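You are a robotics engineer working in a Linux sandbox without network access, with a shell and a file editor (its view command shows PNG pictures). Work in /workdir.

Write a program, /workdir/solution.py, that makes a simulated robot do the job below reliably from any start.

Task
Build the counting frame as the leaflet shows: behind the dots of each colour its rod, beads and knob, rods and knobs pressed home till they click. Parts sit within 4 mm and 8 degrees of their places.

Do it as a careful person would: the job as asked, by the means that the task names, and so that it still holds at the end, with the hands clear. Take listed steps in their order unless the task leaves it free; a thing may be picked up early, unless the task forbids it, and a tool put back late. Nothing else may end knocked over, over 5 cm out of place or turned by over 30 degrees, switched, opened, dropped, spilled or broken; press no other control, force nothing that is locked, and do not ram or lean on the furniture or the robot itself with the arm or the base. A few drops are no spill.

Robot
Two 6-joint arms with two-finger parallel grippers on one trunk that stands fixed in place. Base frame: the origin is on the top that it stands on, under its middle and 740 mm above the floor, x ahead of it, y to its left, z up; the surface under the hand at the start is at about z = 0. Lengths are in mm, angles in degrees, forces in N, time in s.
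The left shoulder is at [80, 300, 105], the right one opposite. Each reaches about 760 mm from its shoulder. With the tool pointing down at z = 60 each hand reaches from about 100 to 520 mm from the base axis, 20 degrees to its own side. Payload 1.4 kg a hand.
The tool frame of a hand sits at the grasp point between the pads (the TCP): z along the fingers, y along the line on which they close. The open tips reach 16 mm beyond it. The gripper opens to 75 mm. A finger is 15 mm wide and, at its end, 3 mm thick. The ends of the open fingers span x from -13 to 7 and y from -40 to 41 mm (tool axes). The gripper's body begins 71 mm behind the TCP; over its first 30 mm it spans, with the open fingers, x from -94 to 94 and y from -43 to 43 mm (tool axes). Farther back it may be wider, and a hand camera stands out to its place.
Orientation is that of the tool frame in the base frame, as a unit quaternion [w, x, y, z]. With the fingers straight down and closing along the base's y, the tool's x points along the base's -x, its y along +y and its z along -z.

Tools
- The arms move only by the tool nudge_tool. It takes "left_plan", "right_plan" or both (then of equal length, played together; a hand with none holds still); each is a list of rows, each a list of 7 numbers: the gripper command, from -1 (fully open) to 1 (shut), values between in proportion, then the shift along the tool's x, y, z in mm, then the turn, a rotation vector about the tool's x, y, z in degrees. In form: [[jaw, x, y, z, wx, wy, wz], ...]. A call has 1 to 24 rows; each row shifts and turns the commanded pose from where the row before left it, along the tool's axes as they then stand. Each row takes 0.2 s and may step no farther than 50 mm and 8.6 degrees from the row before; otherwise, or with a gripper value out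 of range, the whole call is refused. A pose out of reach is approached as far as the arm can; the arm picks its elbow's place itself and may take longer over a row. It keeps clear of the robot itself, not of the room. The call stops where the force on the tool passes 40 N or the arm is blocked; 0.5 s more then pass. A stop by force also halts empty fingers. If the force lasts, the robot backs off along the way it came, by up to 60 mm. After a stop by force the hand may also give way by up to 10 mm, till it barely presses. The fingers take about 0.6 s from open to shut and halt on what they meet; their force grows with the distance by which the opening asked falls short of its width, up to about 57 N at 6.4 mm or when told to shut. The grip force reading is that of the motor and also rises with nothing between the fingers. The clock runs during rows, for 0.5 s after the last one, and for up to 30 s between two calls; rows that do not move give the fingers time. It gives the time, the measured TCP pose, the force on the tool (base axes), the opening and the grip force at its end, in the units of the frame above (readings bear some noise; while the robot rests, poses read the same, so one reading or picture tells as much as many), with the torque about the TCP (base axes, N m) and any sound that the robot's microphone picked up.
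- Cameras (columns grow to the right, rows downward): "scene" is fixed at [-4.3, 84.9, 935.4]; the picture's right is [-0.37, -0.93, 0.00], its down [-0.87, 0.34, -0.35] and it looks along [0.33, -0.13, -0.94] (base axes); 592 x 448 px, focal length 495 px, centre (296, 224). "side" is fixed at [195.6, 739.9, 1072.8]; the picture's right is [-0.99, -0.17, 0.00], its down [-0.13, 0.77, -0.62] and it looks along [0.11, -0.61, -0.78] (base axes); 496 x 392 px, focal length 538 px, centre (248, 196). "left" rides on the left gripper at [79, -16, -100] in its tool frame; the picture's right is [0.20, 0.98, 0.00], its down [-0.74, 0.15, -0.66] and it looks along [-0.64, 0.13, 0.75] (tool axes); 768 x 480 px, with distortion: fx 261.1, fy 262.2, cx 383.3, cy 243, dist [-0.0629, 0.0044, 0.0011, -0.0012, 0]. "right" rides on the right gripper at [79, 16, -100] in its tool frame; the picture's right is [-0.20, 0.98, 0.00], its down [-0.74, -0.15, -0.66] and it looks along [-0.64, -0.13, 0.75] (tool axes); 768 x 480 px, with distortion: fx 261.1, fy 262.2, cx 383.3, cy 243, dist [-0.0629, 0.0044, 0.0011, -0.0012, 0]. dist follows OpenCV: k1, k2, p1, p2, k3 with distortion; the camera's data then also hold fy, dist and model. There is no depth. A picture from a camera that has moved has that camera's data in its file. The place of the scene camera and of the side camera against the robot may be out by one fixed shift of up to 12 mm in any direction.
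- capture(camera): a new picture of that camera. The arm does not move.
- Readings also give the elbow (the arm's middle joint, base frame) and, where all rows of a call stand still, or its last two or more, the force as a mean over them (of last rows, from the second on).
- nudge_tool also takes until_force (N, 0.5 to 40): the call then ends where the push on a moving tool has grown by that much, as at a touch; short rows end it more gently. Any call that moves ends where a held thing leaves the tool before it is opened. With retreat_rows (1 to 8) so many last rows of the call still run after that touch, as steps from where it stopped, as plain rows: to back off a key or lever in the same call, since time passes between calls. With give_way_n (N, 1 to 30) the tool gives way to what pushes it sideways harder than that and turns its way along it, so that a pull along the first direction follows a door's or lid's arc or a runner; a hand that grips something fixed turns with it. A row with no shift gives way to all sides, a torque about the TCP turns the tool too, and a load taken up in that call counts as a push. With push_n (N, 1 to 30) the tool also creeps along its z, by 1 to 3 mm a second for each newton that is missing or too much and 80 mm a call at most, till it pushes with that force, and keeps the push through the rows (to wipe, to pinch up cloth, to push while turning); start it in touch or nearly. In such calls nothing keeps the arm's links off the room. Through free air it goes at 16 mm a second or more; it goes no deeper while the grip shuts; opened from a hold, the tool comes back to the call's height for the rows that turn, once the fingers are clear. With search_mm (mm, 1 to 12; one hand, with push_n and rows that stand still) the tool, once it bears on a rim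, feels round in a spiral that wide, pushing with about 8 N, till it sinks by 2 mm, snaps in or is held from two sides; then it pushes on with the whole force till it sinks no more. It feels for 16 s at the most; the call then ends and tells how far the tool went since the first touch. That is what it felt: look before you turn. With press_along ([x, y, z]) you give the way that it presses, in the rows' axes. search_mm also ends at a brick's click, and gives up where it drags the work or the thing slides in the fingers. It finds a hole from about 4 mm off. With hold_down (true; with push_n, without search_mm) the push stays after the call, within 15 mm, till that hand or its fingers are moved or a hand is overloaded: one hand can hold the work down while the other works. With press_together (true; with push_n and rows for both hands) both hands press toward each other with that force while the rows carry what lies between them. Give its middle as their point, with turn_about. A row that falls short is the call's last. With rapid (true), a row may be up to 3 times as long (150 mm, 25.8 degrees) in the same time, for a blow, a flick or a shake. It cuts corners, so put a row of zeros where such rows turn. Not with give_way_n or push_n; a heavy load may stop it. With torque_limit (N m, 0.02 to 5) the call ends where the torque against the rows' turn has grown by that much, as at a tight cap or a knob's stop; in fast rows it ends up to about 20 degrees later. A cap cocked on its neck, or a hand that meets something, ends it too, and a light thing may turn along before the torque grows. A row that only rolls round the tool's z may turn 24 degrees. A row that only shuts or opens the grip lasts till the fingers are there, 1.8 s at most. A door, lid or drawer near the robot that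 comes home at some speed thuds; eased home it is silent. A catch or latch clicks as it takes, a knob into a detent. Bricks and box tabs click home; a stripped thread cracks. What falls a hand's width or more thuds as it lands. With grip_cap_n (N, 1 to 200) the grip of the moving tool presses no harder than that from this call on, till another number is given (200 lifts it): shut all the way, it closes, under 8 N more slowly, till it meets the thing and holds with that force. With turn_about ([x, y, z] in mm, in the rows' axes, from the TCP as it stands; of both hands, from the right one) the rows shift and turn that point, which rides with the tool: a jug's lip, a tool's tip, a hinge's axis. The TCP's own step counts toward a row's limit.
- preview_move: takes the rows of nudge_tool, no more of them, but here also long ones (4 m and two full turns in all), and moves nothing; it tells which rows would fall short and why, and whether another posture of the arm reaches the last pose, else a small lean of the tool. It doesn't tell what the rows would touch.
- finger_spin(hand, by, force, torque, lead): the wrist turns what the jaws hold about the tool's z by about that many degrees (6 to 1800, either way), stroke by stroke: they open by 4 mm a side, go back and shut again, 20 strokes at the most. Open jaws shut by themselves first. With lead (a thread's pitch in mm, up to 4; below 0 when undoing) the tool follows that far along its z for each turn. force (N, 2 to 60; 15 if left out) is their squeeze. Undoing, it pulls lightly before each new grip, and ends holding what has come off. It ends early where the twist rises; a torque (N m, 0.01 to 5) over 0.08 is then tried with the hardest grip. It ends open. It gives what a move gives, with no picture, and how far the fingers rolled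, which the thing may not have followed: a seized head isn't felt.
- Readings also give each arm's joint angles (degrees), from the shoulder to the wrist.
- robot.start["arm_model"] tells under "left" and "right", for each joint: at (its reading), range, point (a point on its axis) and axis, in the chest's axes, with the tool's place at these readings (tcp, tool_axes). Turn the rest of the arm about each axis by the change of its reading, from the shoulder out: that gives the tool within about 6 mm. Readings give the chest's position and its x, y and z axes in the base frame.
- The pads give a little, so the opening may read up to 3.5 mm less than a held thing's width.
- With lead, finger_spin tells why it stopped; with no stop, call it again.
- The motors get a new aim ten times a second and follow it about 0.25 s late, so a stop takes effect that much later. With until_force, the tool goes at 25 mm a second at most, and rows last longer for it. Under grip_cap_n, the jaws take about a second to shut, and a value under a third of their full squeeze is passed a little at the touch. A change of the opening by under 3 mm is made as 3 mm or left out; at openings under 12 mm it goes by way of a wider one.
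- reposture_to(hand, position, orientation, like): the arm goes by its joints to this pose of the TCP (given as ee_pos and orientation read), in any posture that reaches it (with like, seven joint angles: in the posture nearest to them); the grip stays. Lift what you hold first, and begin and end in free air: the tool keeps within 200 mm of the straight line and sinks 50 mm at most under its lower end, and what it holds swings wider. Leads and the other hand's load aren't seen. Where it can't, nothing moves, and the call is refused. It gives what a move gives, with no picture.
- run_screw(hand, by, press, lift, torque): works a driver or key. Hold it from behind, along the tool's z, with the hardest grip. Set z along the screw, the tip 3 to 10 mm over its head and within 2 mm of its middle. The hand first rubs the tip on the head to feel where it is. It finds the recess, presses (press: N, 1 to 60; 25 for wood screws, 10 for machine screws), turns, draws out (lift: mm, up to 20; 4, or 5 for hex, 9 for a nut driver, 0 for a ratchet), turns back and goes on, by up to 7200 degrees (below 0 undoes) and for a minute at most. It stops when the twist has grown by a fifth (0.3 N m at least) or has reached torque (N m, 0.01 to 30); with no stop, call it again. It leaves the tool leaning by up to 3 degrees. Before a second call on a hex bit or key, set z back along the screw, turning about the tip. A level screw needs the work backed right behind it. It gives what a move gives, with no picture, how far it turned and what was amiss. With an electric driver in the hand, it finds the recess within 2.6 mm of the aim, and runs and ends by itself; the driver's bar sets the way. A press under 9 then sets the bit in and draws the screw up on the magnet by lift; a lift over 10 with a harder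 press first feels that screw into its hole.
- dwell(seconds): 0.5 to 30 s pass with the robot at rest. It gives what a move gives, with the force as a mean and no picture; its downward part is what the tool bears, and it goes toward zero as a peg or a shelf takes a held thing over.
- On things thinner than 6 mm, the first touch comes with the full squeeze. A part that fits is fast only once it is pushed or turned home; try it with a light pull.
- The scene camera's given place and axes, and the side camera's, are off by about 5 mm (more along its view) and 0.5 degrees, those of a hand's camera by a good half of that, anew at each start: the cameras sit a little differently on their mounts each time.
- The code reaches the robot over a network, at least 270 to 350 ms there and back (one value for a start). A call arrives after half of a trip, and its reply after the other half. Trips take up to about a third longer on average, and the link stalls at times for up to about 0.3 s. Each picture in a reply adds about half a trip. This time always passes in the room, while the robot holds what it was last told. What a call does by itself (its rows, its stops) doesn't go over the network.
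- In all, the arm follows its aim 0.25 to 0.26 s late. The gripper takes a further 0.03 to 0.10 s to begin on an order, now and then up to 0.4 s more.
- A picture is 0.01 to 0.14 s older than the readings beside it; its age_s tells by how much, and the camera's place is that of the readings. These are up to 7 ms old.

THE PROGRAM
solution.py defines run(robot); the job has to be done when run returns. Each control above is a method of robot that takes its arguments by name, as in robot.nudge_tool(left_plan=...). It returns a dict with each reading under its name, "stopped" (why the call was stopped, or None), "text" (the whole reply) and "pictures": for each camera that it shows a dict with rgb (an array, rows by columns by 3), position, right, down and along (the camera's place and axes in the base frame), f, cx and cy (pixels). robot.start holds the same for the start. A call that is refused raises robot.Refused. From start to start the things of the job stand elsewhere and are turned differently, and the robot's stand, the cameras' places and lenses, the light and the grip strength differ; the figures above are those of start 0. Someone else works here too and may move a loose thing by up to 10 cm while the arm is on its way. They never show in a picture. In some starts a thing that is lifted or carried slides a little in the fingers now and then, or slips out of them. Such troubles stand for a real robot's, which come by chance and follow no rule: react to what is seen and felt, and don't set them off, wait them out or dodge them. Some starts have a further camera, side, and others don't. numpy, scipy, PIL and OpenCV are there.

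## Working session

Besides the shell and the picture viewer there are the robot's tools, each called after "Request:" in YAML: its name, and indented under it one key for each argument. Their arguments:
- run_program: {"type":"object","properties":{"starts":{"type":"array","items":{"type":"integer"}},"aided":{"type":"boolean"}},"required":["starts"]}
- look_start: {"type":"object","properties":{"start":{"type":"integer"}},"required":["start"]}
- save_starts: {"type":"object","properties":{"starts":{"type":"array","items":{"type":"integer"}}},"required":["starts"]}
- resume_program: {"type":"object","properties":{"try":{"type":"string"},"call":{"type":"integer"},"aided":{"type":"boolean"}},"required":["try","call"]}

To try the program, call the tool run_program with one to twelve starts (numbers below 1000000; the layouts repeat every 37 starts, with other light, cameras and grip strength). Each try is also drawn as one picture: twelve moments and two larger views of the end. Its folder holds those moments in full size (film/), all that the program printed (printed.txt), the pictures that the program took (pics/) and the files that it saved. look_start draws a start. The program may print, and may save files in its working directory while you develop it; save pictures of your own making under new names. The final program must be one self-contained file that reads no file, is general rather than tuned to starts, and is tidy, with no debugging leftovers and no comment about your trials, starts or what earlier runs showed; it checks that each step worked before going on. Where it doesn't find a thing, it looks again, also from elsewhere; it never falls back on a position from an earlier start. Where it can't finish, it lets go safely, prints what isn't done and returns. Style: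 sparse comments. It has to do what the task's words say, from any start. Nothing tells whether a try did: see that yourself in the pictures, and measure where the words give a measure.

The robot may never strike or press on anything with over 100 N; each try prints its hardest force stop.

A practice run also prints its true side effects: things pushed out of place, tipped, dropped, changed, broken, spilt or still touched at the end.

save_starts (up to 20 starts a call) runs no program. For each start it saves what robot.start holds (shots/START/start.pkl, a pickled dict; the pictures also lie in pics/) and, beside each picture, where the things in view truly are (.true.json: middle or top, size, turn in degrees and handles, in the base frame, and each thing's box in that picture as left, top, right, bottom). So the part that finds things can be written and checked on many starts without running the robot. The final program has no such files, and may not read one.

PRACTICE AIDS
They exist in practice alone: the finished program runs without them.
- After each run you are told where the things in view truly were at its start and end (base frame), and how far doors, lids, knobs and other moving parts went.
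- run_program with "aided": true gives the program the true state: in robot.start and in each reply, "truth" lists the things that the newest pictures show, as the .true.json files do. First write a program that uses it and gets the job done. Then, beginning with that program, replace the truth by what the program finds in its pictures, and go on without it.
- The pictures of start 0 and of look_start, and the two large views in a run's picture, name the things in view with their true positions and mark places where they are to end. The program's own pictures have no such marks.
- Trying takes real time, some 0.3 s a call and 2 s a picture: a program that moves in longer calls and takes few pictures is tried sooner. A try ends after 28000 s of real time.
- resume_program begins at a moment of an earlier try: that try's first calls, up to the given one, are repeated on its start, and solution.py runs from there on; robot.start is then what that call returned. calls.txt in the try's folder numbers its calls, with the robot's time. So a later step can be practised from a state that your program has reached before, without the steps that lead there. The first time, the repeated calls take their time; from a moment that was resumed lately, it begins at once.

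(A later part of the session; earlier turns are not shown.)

Request:
run_program:
  starts: [0]
  aided: true

```text
start 0: the program ran to its end; ended at 660 s after 343 calls; force stops 0; side effects: none; picture: runs/017_start0/film.png
truly, at the start (base frame, mm): counting frame base middle [341.0, -7.0, 18.0], turned -156.0 degrees; red dough bead middle [396.0, 277.0, 22.0], turned 92.0 degrees; yellow dough bead middle [270.0, -212.0, 22.0], turned 137.0 degrees; yellow dough bead middle [249.0, 270.0, 22.0], turned -80.0 degrees; green dough bead middle [323.0, 271.0, 22.0], turned -174.0 degrees; green dough bead middle [471.0, 277.0, 22.0], turned -33.0 degrees; green dough bead middle [274.0, -290.0, 22.0], turned 106.0 degrees; blue dough bead middle [248.0, 187.0, 22.0], turned -127.0 degrees; blue dough bead middle [326.0, 188.0, 22.0], turned 14.0 degrees; blue dough bead middle [470.0, 196.0, 22.0], turned 155.0 degrees; blue dough bead middle [397.0, 194.0, 22.0], turned -64.0 degrees; red rod middle [483.0, -276.0, 43.0], turned -90.0 degrees; red knob middle [346.0, -292.0, 20.0], turned -90.0 degrees; yellow rod middle [483.0, -180.0, 60.0], turned -90.0 degrees; yellow knob middle [413.0, -212.0, 20.0], turned -90.0 degrees; green rod middle [483.0, -324.0, 77.0], turned -90.0 degrees
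truly, at the end (base frame, mm): counting frame base middle [361.0, -44.0, 18.0], turned -140.0 degrees; red dough bead middle [396.0, 277.0, 22.0], turned 92.0 degrees; yellow dough bead middle [10.0, 126.0, 17.0], turned 131.0 degrees; yellow dough bead middle [249.0, 270.0, 22.0], turned -80.0 degrees; green dough bead middle [323.0, 271.0, 22.0], turned -174.0 degrees; green dough bead middle [471.0, 277.0, 22.0], turned -33.0 degrees; green dough bead middle [287.0, -318.0, 22.0], turned 112.0 degrees; blue dough bead middle [248.0, 187.0, 22.0], turned -127.0 degrees; blue dough bead middle [326.0, 188.0, 22.0], turned 14.0 degrees; blue dough bead middle [470.0, 196.0, 22.0], turned 155.0 degrees; blue dough bead middle [397.0, 194.0, 22.0], turned -64.0 degrees; red rod middle [494.0, -283.0, 43.0], turned -84.0 degrees; red knob middle [384.0, -307.0, 20.0], turned 19.0 degrees; yellow rod middle [484.0, -188.0, 60.0], turned -84.0 degrees; yellow knob middle [417.0, -226.0, 20.0], turned -84.0 degrees; green rod middle [499.0, -331.0, 77.0], turned -84.0 degrees
 
[ 0.07 -0.12  0.08]
bead0 p [258.85 -43.71 191.03] F [-0.2 -0.8 -1.4] w 36.3 g 5.8 lag [-0.05 -0.46  0.44 -0.37  0.24 -0.12]  
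[ 0.25  0.17 -0.3 ]
bead-15 p [257.89 -44.28 175.11] F [2.3 3.1 3.2] w 36.3 g 5.6 lag [ 0.21 -0.53  0.48 -0.49  0.12  0.24]  
[ 0.23 -0.13 -0.23]
bead-35 p [258.42 -43.46 157.45] F [1.9 1.1 1.1] w 36.3 g 5.6 lag [ 0.17 -0.63  0.73 -0.67 -0.2   0.18]  
[ 0.16  0.15 -0.32]
bead-58 p [255.73 -40.3  140.07] F [0.  4.3 5.2] w 36.1 g 4.7 lag [-0.11 -0.3   0.68 -0.54  0.01  0.21]  
[ 0.4  -0.06 -0.72]
dropped p [252.26 -39.87 138.98] F [-2.8  2.4  3.7] w 67.8 g 0.0 lag [-0.53 -0.02  0.21 -0.46 -0.13  0.56]  
found [ 3.04 -7.29  0.5 ] 48.0 0.041666666666666664
found [ 11.96 -13.05   0.67] 37.0 0.8648648648648649
shut p [ 355.5  -292.51   24.77] F [1.1 0.8 1.4] w 0.0 g 41.8 lag [-0.15  0.29  0.17 -0.16  0.22  0.22]  
lifted p [ 355.14 -292.73  103.83] F [-1.4 -0.4 -5.1] w 0.0 g 42.6 lag [-0.11 -0.53 -0.54  0.58  0.2   0.18]  
held [-10.57 -14.22   8.84] [-10.57 -14.22   8.84] 21.0 0.0
IN  [-0.63  3.29 18.31] [ 2.91 -1.09 11.68] [-0.41  1.51  8.77] 2.0
IN  [ 2.67 -2.76 16.35] [ 1.03  1.84 12.92] [0.17 1.25 9.35] 2.4
IN  [ 3.17 -4.02 17.21] [ 1.11  1.88 12.33] [-0.54  2.43  8.53] 4.0
IN  [ 0.74  0.47 16.83] [ 1.49 -2.42 11.11] [-0.87  0.23  7.86] 2.7
IN  [ 0.52 -0.04 16.56] [ 3.33 -1.64 12.1 ] [0.28 1.55 9.53] 2.6
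IN  [ 3.25 -3.66 17.06] [ 1.45  1.59 11.68] [0.46 1.55 8.65] 3.5
IN  [-0.42  0.67 16.76] [ 2.99 -4.02 11.59] [ 0.54 -1.51  6.68] 4.5
IN  [ 2.93 -4.64 16.92] [ 0.23  1.3  11.76] [0.1  0.51 7.85] 3.4
IN  [ 1.32 -1.8  16.52] [ 1.9   0.17 11.75] [-0.26  1.34  8.36] 2.7
press4 p [232.77 -54.54 187.95] F [0.5 0.2 0.9] w 0.0 g 41.9 lag [ 0.14  0.43  0.52  0.66  0.13 -0.35]  
press8 p [227.56 -60.24 178.29] F [-0.3  0.4  1.3] w 0.0 g 42.3 lag [ 0.15  0.74  0.48  0.76  0.16 -0.55]  
press12 p [224.18 -63.13 168.75] F [-0.2  0.3  1.2] w 0.0 g 42.2 lag [ 0.17  0.46  0.7   0.53  0.24 -0.27]  
press16 p [221.01 -65.23 160.32] F [0.3 0.  0.9] w 0.0 g 42.0 lag [ 0.17  0.55  0.62  0.38  0.09 -0.24]  
press20 p [219.38 -66.86 152.15] F [-0.7 -1.6  0.9] w 0.0 g 42.3 lag [-0.01  0.42  0.71  0.18  0.42 -0.23]  
press25 p [215.94 -68.31 143.05] F [-0.1 -0.8  2.3] w 0.0 g 42.2 lag [ 0.05  0.63  0.64 -0.02  0.25 -0.22]  
press30 p [215.89 -68.41 133.68] F [-0.3 -0.5  0.8] w 0.0 g 41.8 lag [-0.02  0.59  0.61 -0.02  0.33 -0.15]  
eased p [232.1  -52.23 189.32] F [-0.3 -0.2 -1.8] w 0.0 g 42.1 lag [ 0.09 -0.11 -0.8  -0.25 -0.58  0.18]  
[-6.06 -0.37  1.34]
```

```bash
cd /workdir; sed -n 8,50p runs/017_start0/printed.txt | cut -c1-140
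```

```text
rod [ 6.62 -0.32 -2.54] [ 0.08 -0.    1.  ] 136.0 0.94
rod [ 3.35 -0.59 -1.07] [ 0.05 -0.    1.  ] 126.0 0.91
--  [-4.01 -2.87  2.4 ] [-0.28  0.6  -2.19] [-0.33  0.65 -2.13] 4.2
--  [-3.49 -3.45  0.16] [-0.09  1.08 -2.29] [ 0.21  1.31 -2.39] 6.8
--  [4.06 4.49 4.39] [-0.    0.83 -1.5 ] [ 0.15  0.92 -1.48] 6.4
--  [3.37 2.39 4.18] [ 0.18  0.49 -1.48] [ 0.25  0.71 -1.54] 6.6
--  [4.41 4.45 4.21] [ 1.3   0.75 -1.15] [ 1.39  0.9  -1.13] 5.8
--  [4.61 4.2  3.36] [-0.    0.32 -1.54] [ 0.11  0.57 -1.6 ] 6.2
--  [3.26 4.06 4.03] [ 1.15  1.04 -1.38] [ 1.17  1.31 -1.57] 7.4
--  [4.21 5.28 3.67] [ 0.53  1.55 -1.19] [ 0.7   1.8  -1.35] 6.0
--  [3.   4.25 3.23] [-0.28  0.1  -1.68] [-0.08  0.32 -1.97] 7.3
--  [5.22 3.96 5.1 ] [-0.73 -0.17 -1.92] [-0.53 -0.13 -1.88] 6.0
--  [2.96 2.98 4.04] [-0.19 -1.41 -1.69] [-0.15 -1.19 -1.51] 5.8
--  [3.75 3.92 3.11] [ 0.63  1.21 -1.84] [ 0.86  1.22 -1.92] 5.8
--  [3.64 4.11 5.01] [ 1.75  1.64 -1.69] [ 1.84  1.82 -1.69] 6.7
--  [ 0.98 -0.23  3.76] [ 1.17  2.25 -3.15] [ 1.98  2.45 -4.16] 3.5
in p [261.3  -43.19 145.5 ] F [1.7 2.6 2.3] w 8.8 g 57.2 lag [-0.28 -0.22  0.83 -0.48  0.46  0.33]  
press4 p [261.67 -43.44 139.37] F [1.7 1.4 2.2] w 8.8 g 57.0 lag [-0.17  0.66  0.69  1.82  0.5   0.21]  
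press8 p [263.06 -42.31 140.95] F [-0.8  0.5  5.7] w 8.8 g 56.3 lag [-0.14  1.47  1.76  2.91  0.66  0.14]  
press12 p [264.96 -40.23 142.58] F [ 2.8  2.5 11.9] w 8.8 g 57.5 lag [ 0.02  2.29  2.79  4.27  0.51 -0.15]  ['heard: snap']
eased p [263.17 -41.9  138.27] F [ 1.2  0.3 -3.5] w 8.8 g 57.1 lag [ 0.03 -0.27 -0.75  1.58  0.03  0.04]  
[  4.61   4.15 -20.39]
found [ 1.29 -5.65  3.02] 60.0 0.8833333333333333
found [-0.58  0.8   0.38] 60.0 0.95
shut p [ 279.56 -210.55   31.44] F [-0.5 -0.9 -0.2] w 36.3 g 5.3 lag [-0.02 -0.26  0.2   0.12 -0.28 -0.07]  
lifted p [ 279.99 -210.31  112.7 ] F [-0.2 -0.4 -3.4] w 36.3 g 5.5 lag [-0.1  -0.61 -0.34  0.37 -0.17 -0.01]  
held [2.52 0.49 5.48] [ 3.13 -2.74  5.1 ] 34.0 0.4411764705882353
bead [-2.6  -0.13 34.39] 394.0 0.07106598984771574 0.5454545454545454
bead [-1.23 -4.91 21.09] 376.0 0.061170212765957445 0.5151515151515151
bead10 p [258.55 -42.99 203.36] F [1.9 2.  1.6] w 36.3 g 5.3 lag [-0.19 -0.53  0.66 -0.53  0.24 -0.24]  
[ 0.07 -0.12  0.08]
bead0 p [258.85 -43.71 191.03] F [-0.2 -0.8 -1.4] w 36.3 g 5.8 lag [-0.05 -0.46  0.44 -0.37  0.24 -0.12]  
[ 0.25  0.17 -0.3 ]
bead-15 p [257.89 -44.28 175.11] F [2.3 3.1 3.2] w 36.3 g 5.6 lag [ 0.21 -0.53  0.48 -0.49  0.12  0.24]  
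[ 0.23 -0.13 -0.23]
bead-35 p [258.42 -43.46 157.45] F [1.9 1.1 1.1] w 36.3 g 5.6 lag [ 0.17 -0.63  0.73 -0.67 -0.2   0.18]  
[ 0.16  0.15 -0.32]
bead-58 p [255.73 -40.3  140.07] F [0.  4.3 5.2] w 36.1 g 4.7 lag [-0.11 -0.3   0.68 -0.54  0.01  0.21]  
[ 0.4  -0.06 -0.72]
dropped p [252.26 -39.87 138.98] F [-2.8  2.4  3.7] w 67.8 g 0.0 lag [-0.53 -0.02  0.21 -0.46 -0.13  0.56]  
found [ 3.04 -7.29  0.5 ] 48.0 0.041666666666666664
found [ 11.96 -13.05   0.67] 37.0 0.8648648648648649
shut p [ 355.5  -292.51   24.77] F [1.1 0.8 1.4] w 0.0 g 41.8 lag [-0.15  0.29  0.17 -0.16  0.22  0.22]  
```

```bash
cd /workdir && ls && cat p1_geom.py && cat p2_vision.py
```

```text
ana.py
cal.pkl
cal1.py
cal2.py
dbg.py
e.py
explib.py
fing.py
kin.py
kin0.py
mont.py
p1_geom.py
p2_vision.py
p3_arm.py
pics
runs
shots
solution.py
start0
t1.py
t2.py
t3.py
tr.py
v
vis0.py
xl.py
import itertools

import cv2
import numpy as np
from scipy.optimize import least_squares
from scipy.spatial.transform import Rotation

inv = np.linalg.inv
norm = np.linalg.norm
UP = np.array([0.0, 0.0, 1.0])
DOWNWARD = np.diag([-1.0, 1.0, -1.0])


# ---------------------------------------------------------------- geometry

def unit(v):
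    return v / np.maximum(norm(v, axis=-1, keepdims=True), 1e-9)


def ramp(x, a, b):
    return np.clip((x - a) / (b - a), 0, 1)


def turn(axis, degrees):
    a = np.radians(degrees)
    R = np.zeros(np.shape(a) + (3, 3))
    i, j = (axis + 1) % 3, (axis + 2) % 3
    R[..., axis, axis] = 1
    R[..., i, i] = R[..., j, j] = np.cos(a)
    R[..., j, i] = np.sin(a)
    R[..., i, j] = -np.sin(a)
    return R


def rotation(vector):
    return Rotation.from_rotvec(vector, degrees=True).as_matrix()


def rotvec(R):
    return Rotation.from_matrix(R).as_rotvec(degrees=True)


def pose(p, R=np.eye(3)):
    p = np.asarray(p, float)
    T = np.zeros(np.broadcast_shapes(p.shape[:-1], R.shape[:-2]) + (4, 4))
    T[..., :3, :3] = R
    T[..., :3, 3] = p
    T[..., 3, 3] = 1
    return T


def apply(T, P):
    return np.asarray(P, float) @ T[:3, :3].T + T[:3, 3]


def shifted(T, by):
    return pose(T[..., :3, 3] + by, T[..., :3, :3])


def align(a, b):
    """The smallest rotation that takes direction a to direction b."""
    c = np.cross(a, b)
    return rotation(unit(c) * np.degrees(np.arctan2(norm(c), a @ b)))


def angle(a, b):
    return np.degrees(np.arctan2(norm(np.cross(a, b)), a @ b))


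def heading(v):
    return np.degrees(np.arctan2(v[..., 1], v[..., 0]))


def attitude(yaw, tilt):
    """Tool axes with level jaws, the fingers tilted from straight down toward the yaw."""
    return turn(2, yaw) @ turn(1, -np.asarray(tilt, float)) @ DOWNWARD


class Kinematics:
    """Closed-form model of one arm. Joints: heading, shoulder, elbow, wrist pitch, wrist lean, roll."""
    LOW = np.array([-145.0, -88, 2, -88, -88, -118])
    HIGH = np.array([145.0, 118, 175, 88, 88, 118])

    def __init__(self, model, chest):
        T, points = np.eye(4), []
        for at, to, p, axis in zip(model["at"], (0, 0, 0, 90, 90, 90, 0), model["point"], model["axis"]):
            points.append(apply(T, p) + chest)
            R = rotation(unit(np.array(axis, float)) * (to - at))
            T = T @ pose(p - R @ p, R)
        foot, shoulder, _, elbow, wrist, lean, roll = points
        self.shoulder = shoulder - [foot[0], shoulder[1], 0]
        self.foot = foot * [1, 1, 0]
        centre = np.array([roll[0], foot[1], lean[2]])
        self.links = np.array([elbow - shoulder, wrist - elbow, centre - wrist]) * [1, 0, 1]
        self.centre = DOWNWARD @ (centre - apply(T, model["tcp"]) - chest) * [1, 0, 1]

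    def chain(self, q):
        """Tool pose, the places of shoulder, elbow, wrist and wrist centre, and the wrist's axes."""
        q = np.asarray(q, float)
        Z = turn(2, q[..., 0])
        points = [self.foot + Z @ self.shoulder]
        for link, pitch in zip(self.links, np.moveaxis(np.cumsum(q[..., 1:4], -1) - [0, 90, 180], -1, 0)):
            wrist = Z @ turn(1, pitch)
            points.append(points[-1] + wrist @ link)
        R = wrist @ turn(0, q[..., 4]) @ turn(2, q[..., 5]) @ DOWNWARD
        return pose(points[-1] - R @ self.centre, R), np.stack(points, -2), wrist

    def forward(self, q):
        return self.chain(q)[0]

    def inverse(self, T):
        """Joints for a tool pose; nan where the arm is too short."""
        R = T[..., :3, :3]
        centre = T[..., :3, 3] + R @ self.centre - self.foot
        yaw = heading(centre)
        back = turn(2, -yaw)
        M = back @ R @ DOWNWARD
        pitch = np.degrees(np.arctan2(M[..., 0, 2], M[..., 2, 2]))
        lean = np.degrees(np.arcsin(np.clip(-M[..., 1, 2], -1, 1)))
        roll = np.degrees(np.arctan2(M[..., 1, 0], M[..., 1, 1]))
        w = (back @ centre[..., None])[..., 0] - turn(1, pitch) @ self.links[2] - self.shoulder
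        a, b = norm(self.links[:2], axis=1)
        d = np.hypot(w[..., 0], w[..., 2])
        with np.errstate(invalid="ignore", divide="ignore"):
            upper = np.arctan2(w[..., 0], w[..., 2]) - np.arccos((a * a + d * d - b * b) / (2 * a * d))
            fore = upper + np.arccos((d * d - a * a - b * b) / (2 * a * b))
        rest = np.degrees(np.arctan2(self.links[:2, 0], self.links[:2, 2]))
        q2, q23 = np.degrees(upper) - rest[0], np.degrees(fore) - rest[1] + 90
        return np.stack([yaw, q2, q23 - q2, pitch + 180 - q23, lean, roll], -1)

    def room(self, q):
        """Degrees to the nearest joint limit."""
        return np.nan_to_num(np.minimum(q - self.LOW, self.HIGH - q), nan=-99).min(-1)

    def loads(self, q):
        """Gravity's torque on each joint (N m)."""
        T, P, wrist = self.chain(q)
        middles = np.concatenate([(P[..., :3, :] + P[..., 1:, :]) / 2, (T @ [-42, 0, -120, 1])[..., None, :3]], -2)
        weights = np.array([1.5, 1.0, 0.45, 0.9])[:, None] * UP * -0.0098
        out = np.zeros(np.shape(q))
        for j in range(4):
            moment = np.cross(middles[..., j:, :] - P[..., j, None, :], weights[j:]).sum(-2)
            out[..., j + 1] = (moment * wrist[..., int(j < 3)]).sum(-1)
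        return out

    def jacobian(self, q, point):
        """Millimetres per degree of each joint, of a point given in the tool's frame."""
        return (self.forward(q + 0.01 * np.eye(6)) - self.forward(q))[:, :3] @ np.r_[point, 1] * 100


# ---------------------------------------------------------------- the parts (mm)

COLOURS = ("red", "yellow", "green", "blue")
BASE_HALF, BASE_TOP = np.array([145.0, 55.0]), 36.0
HOLE_RADIUS, HOLE_DEPTH = 6.3, 21.0
DOT_RADIUS, DOT_STEP, DOT_ROW = 4.7, 13.2, -37.0
ROD_RADIUS, PEG_RADIUS, PEG_LENGTH = 6.0, 4.0, 12.0
BEAD_RADIUS, BEAD_CORE, BEAD_HEIGHT, BORE_RADIUS = 22.5, 7.0, 34.0, 8.0
KNOB_RADIUS = 14.6
TRAY_FLOOR, RACK_FLOOR, RACK_TOP = 5.0, 9.0, 35.0


def socket(colour):
    return np.array([70.0 * COLOURS.index(colour) - 105, 7, BASE_TOP])


def beads_for(colour):
    return COLOURS.index(colour) + 1


def rod_length(colour):
    return HOLE_DEPTH + BEAD_HEIGHT * beads_for(colour) + PEG_LENGTH


def dots(colour):
    n = beads_for(colour)
    return np.array([[socket(colour)[0] + (i - (n - 1) / 2) * DOT_STEP, DOT_ROW, BASE_TOP] for i in range(n)])


def lattice(*axes):
    """All combinations of values; each axis is given as (reach, step)."""
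    values = [np.arange(-round(reach / step), round(reach / step) + 1) * step for reach, step in axes]
    return np.array(list(itertools.product(*values)), float)


def spokes(n):
    a = np.arange(n) * 2 * np.pi / n
    return np.stack([np.cos(a), np.sin(a), 0 * a], 1)


# An outline is a list of (kind of pixel inside, points, outward normals), as seen from an eye.

def disc_outline(kind, centre, radius, n):
    return [(kind, centre + radius * spokes(n), spokes(n))]


def round_outline(kind, eye, centre, radius, half_height, core=0.0, n=60):
    sight = centre - eye
    across = spokes(n) @ align(UP, unit(sight)).T
    axes = np.array([radius - core, radius - core, half_height])
    lean = np.full((n, 1), radius / max(norm(sight), 2 * radius))
    for _ in range(3):
        N = across * np.sqrt(1 - lean ** 2) - unit(sight) * lean
        P = core * unit(N * [1, 1, 0]) + axes * unit(axes * N)
        lean = (P * N).sum(1, keepdims=True) / max(norm(sight), 2 * radius)
    return [(kind, centre + P, N)]


def bead_outline(colour, eye, centre=np.zeros(3)):
    return round_outline(colour, eye, centre, BEAD_RADIUS, BEAD_HEIGHT / 2, BEAD_CORE)


def knob_outline(colour, eye, centre=np.zeros(3)):
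    return round_outline(colour, eye, centre, KNOB_RADIUS, KNOB_RADIUS, n=48)


def tube_outline(kind, eye, foot, radius, low, high, ends, step=2.5):
    flat = (eye - foot) * [1, 1, 0]
    toward, s = unit(flat), min(radius / max(norm(flat), 1e-6), 1.0)
    heights = np.arange(low + 1.5, high - 1, step)[:, None] * UP
    out = []
    for side in (-1, 1):
        N = toward * s + side * np.sqrt(1 - s * s) * np.cross(UP, toward)
        out.append((kind, foot + radius * N + heights, np.tile(N, (len(heights), 1))))
    for z, way in ends:
        ring = spokes(12) @ turn(2, heading(toward)).T
        N = ring[(ring @ toward) * (1 if (eye[2] - foot[2] - z) * way < 0 else -1) > 0.4]
        out.append((kind, foot + z * UP + radius * N, N))
    return out


def rod_outline(colour, eye, origin=np.zeros(3), sunk=0.0):
    """A rod that reaches so far below the origin, where it passes into a hole."""
    top = rod_length(colour) - sunk
    neck = top - PEG_LENGTH
    return (tube_outline(colour, eye, origin, ROD_RADIUS, 0, neck, [(0, -1)] * 2)
            + tube_outline("wood", eye, origin, PEG_RADIUS, neck + 4, top, [(top, 1)] * 2)
            + [(colour, origin + neck * UP + PEG_RADIUS * unit((eye - origin) * [1, 1, 0]) * np.ones((6, 1)),
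                np.tile(UP, (6, 1)))])


def board_outline(eye, open_holes):
    out = []
    for axis, side in itertools.product((0, 1), (-1, 1)):
        along = np.arange(5 - BASE_HALF[1 - axis], BASE_HALF[1 - axis] - 4, 4.0)
        P = np.zeros((len(along), 3))
        P[:, 1 - axis], P[:, axis] = along, side * BASE_HALF[axis]
        P[:, 2] = 0 if eye[axis] * side > BASE_HALF[axis] else BASE_TOP
        out.append(("wood", P, np.tile(side * np.eye(3)[axis], (len(P), 1))))
    for colour in COLOURS:
        if colour in open_holes:
            out += disc_outline("hole", socket(colour), HOLE_RADIUS, 16)
        for dot in dots(colour):
            out += disc_outline(colour, dot, DOT_RADIUS, 8)
    return out


# A finger, level by level: z, the x of its slanting back, its inner and its outer y from the pad.
FINGER = np.array([[14, -6, 0.6, 2.5], [0, -17, 0.2, 4.9], [-13.7, -27, 0.7, 7.3], [-43, -58, 3, 19.8],
                   [-55, -80, 3.5, 24.6], [-68, -94, 3.5, 24.6]])
FINGER_FRONT = 7.0


def finger_outline(width):
    out = []
    z = np.arange(11.0, -44, -2)
    back, inner, outer = (np.interp(-z, -FINGER[:, 0], FINGER[:, i]) for i in (1, 2, 3))
    for side in (-1, 1):
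        way = np.tile([0.0, side, 0], (len(z), 1))
        out.append(("dark", np.c_[0 * z + FINGER_FRONT, side * (width / 2 + outer), z], way))
        out.append(("dark", np.c_[back, side * (width / 2 + inner), z][z > -30], -way[z > -30]))
        out.append(("dark", np.tile([FINGER_FRONT, side * (width / 2 + 1.4), 13.7], (4, 1)), np.tile(UP, (4, 1))))
    return out


def hand_hulls(width):
    hulls = [np.array(list(itertools.product((-94, 7), (-62, 62), (-62, -99))), float)]
    for side, i in itertools.product((-1, 1), range(len(FINGER) - 1)):
        hulls.append(np.array([[x, side * (width / 2 + y), z] for z, back, inner, outer in FINGER[i:i + 2]
                               for x in (back, FINGER_FRONT) for y in (inner, outer)]))
    return hulls


def hull_of(outline):
    return np.vstack([P for _, P, _ in outline])


# ---------------------------------------------------------------- pictures

class Fit:
    def __init__(self, X, information, seen, found):
        self.X, self.information, self.seen, self.found = X, information, seen, found
        self.share = found / max(seen, 1)


class View:
    """A picture, its pixels sorted into kinds, and outlines fitted to it. Poses are in the camera's frame."""

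    def __init__(self, picture):
        self.focal = np.array([picture["f"], picture.get("fy", picture["f"])])
        self.middle = np.array([picture["cx"], picture["cy"]]) - 0.5
        self.dist = np.array(picture.get("dist", np.zeros(5)), float)
        axes = np.c_[picture["right"], picture["down"], picture["along"]]
        self.given = self.T = pose(picture["position"], Rotation.from_matrix(axes).as_matrix())
        self.rgb = cv2.GaussianBlur(np.asarray(picture["rgb"], np.float32), (0, 0), 0.6)
        log, value = np.log(self.rgb + 8), self.rgb.max(2)
        r, b = log[..., 0] - log[..., 1], log[..., 2] - log[..., 1]
        self.chroma = np.dstack([r, b])
        maps = {"red": ramp(r, 0.5, 0.8) * ramp(b, -0.75, -0.55),
                "yellow": ramp(-b, 0.7, 1.0) * ramp(r, -0.15, 0) * ramp(-r, -0.7, -0.5),
                "green": ramp(-r, 0.25, 0.5) * ramp(-b, 0.1, 0.3),
                "blue": ramp(b - r, 0.25, 0.6) * ramp(b, 0, 0.15),
                "dark": 1.5 * np.log(160 / np.clip(value, 30, 160)),
                "hole": 1 - ramp(value / cv2.medianBlur(value.astype(np.uint8), 61).clip(1), 0.5, 0.8)}
        maps["wood"] = ramp(r - b, 0.28, 0.42) * ramp(r, 0.03, 0.11) * (1 - maps["red"]) * (1 - maps["yellow"])
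        self.maps = {kind: m.astype(np.float32) for kind, m in maps.items()}
        self.shape = value.shape

    def pixel(self, P):
        z = np.maximum(P[..., 2], 1e-3)
        x, y = P[..., 0] / z, P[..., 1] / z
        k1, k2, p1, p2, _ = self.dist
        r2 = np.minimum(x * x + y * y, 9)
        gain = 1 + k1 * r2 + k2 * r2 * r2
        u = x * gain + 2 * p1 * x * y + p2 * (r2 + 2 * x * x)
        v = y * gain + p1 * (r2 + 2 * y * y) + 2 * p2 * x * y
        return np.clip(np.stack([u, v], -1) * self.focal + self.middle, -3000, 3000)

    def project(self, points):
        return self.pixel(apply(inv(self.T), points))

    def on_level(self, uv, z):
        """Where the rays of these pixels meet the height z, in the base frame."""
        K = np.array([[self.focal[0], 0, self.middle[0]], [0, self.focal[1], self.middle[1]], [0, 0, 1]])
        xy = cv2.undistortPoints(np.array(uv, float).reshape(-1, 1, 2), K, self.dist).reshape(-1, 2)
        rays = np.c_[xy, np.ones(len(xy))] @ self.T[:3, :3].T
        return self.T[:3, 3] + rays * (z - self.T[2, 3]) / np.minimum(rays[:, 2:], -1e-3)

    @staticmethod
    def sample(image, uv):
        uv = np.asarray(uv, np.float32)
        flat = uv.reshape(-1, uv.shape[-2], 2)
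        return cv2.remap(image, flat, None, cv2.INTER_LINEAR).reshape(uv.shape[:-1] + image.shape[2:])

    def clear_of(self, hulls, margin=2):
        """Mask of the pixels that none of these convex things covers."""
        mask = np.ones(self.shape, np.uint8)
        for P in hulls:
            P = P[P[:, 2] > 5]
            if len(P) > 2:
                cv2.fillConvexPoly(mask, cv2.convexHull(np.rint(self.pixel(P)).astype(np.int32)), 0)
        return cv2.erode(mask, np.ones((2 * margin + 1,) * 2)).astype(np.float32)

    def edges(self, kind, P, N, reach, clear):
        """How far outward the true edge lies from each outline point, and how a shift of the point moves it."""
        uv = self.pixel(P)
        along = unit(self.pixel(P + 0.1 * unit(np.cross(N, P))) - uv)
        out = along[:, ::-1] * [1, -1]
        slope = np.stack([((self.pixel(P + 0.01 * e) - uv) * out).sum(1) * 100 for e in np.eye(3)], 1)
        flip = np.sign((slope * N).sum(1))[:, None]
        out, slope = out * flip, slope * flip
        steps, k = np.arange(-reach - 2.5, reach + 2.6, 0.5), 5
        inside = self.sample(self.maps[kind], uv[:, None] + steps[:, None] * out[:, None])
        total = np.cumsum(np.pad(inside, ((0, 0), (1, 0))), 1)
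        i = np.arange(k, len(steps) - k)
        contrast = (total[:, i] - total[:, i - k] - total[:, i + k + 1] + total[:, i + 1]) / k
        best = np.argmax(contrast - 0.15 * abs(steps[i]) / reach, 1)
        offset, near = steps[i][best], np.arange(-2.5, 2.6, 0.5)
        for _ in range(2):
            spots = uv[:, None] + (offset[:, None] + near)[..., None] * out[:, None]
            colours = self.sample(self.rgb, spots)
            a, b = colours[:, :2].mean(1), colours[:, -2:].mean(1)
            noise = 9 * np.eye(3) + 0.02 * (a[:, :, None] * a[:, None] + b[:, :, None] * b[:, None])
            probe = np.linalg.solve(noise, (a - b)[..., None])[..., 0]
            mix = ((colours - b[:, None]) * probe[:, None]).sum(2) / np.maximum(((a - b) * probe).sum(1), 1e-3)[:, None]
            offset = offset + np.clip((np.clip(mix[:, 1:-1], -0.1, 1.1).mean(1) - 0.5) * 4.5, -1.5, 1.5)
        seen = (self.sample(clear, uv[:, None] + near[:, None] * out[:, None]).min(1) > 0.99) & (P[:, 2] > 20)
        found = seen & (contrast.max(1) > 0.35) & (self.sample(clear, spots).min(1) > 0.99)
        return offset, slope, seen, found

    def fit(self, outline, X0, spread, clear, reaches=(6, 4, 2, 2), start=None):
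        """Pose at which outline(eye) lies on the picture's edges. spread: the doubt in X0 (mm, degrees)."""
        prior = np.diag(np.asarray(spread, float) ** -2.0)
        X = X0 if start is None else start
        for reach in reaches:
            parts = {}
            for kind, P, N in outline(inv(X)[:3, 3]):
                parts.setdefault(kind, []).append(np.c_[P, N])
            rows = []
            for kind, pieces in parts.items():
                P, N = np.hsplit(np.vstack(pieces), 2)
                if len(P):
                    offset, slope, seen, found = self.edges(kind, apply(X, P), N @ X[:3, :3].T, reach, clear)
                    slope = slope @ X[:3, :3]
                    rows.append(np.c_[slope, np.radians(np.cross(P, slope)), offset, seen, found])
            rows = np.vstack(rows)
            J, (offset, seen, found) = rows[:, :6], rows[:, 6:].T
            drift = inv(X0) @ X
            drift, x = np.r_[drift[:3, 3], rotvec(drift[:3, :3])], np.zeros(6)
            for k in range(8):
                weight = found / (1 + ((offset - J @ x) / max(0.8, reach * 0.85 ** k)) ** 2) ** 2
                information = J.T @ (J * weight[:, None])
                x = np.linalg.solve(information + prior, J.T @ (weight * offset) - prior @ drift)
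            X = X @ pose(x[:3], rotation(x[3:]))
        self.rows = np.c_[offset - J @ x, found, J]
        return Fit(X, information, seen.sum(), (found * (abs(offset - J @ x) < 1.3)).sum())

    def best_of(self, outline, poses, clear, gap):
        """The pose, of many near one another, at which the outline matches best."""
        score, soft = 0, {}
        for kind, P, N in outline(inv(poses[len(poses) // 2])[:3, 3]):
            if len(P):
                if kind not in soft:
                    soft[kind] = cv2.GaussianBlur(self.maps[kind], (0, 0), 2)
                a, b = (self.pixel((P + N * d) @ poses[:, :3, :3].transpose(0, 2, 1) + poses[:, None, :3, 3])
                        for d in (-gap, gap))
                step = np.tanh(self.sample(soft[kind], a) - self.sample(soft[kind], b))
                score = score + (step * self.sample(clear, a) * self.sample(clear, b)).sum(1)
        return poses[np.argmax(score)]
```

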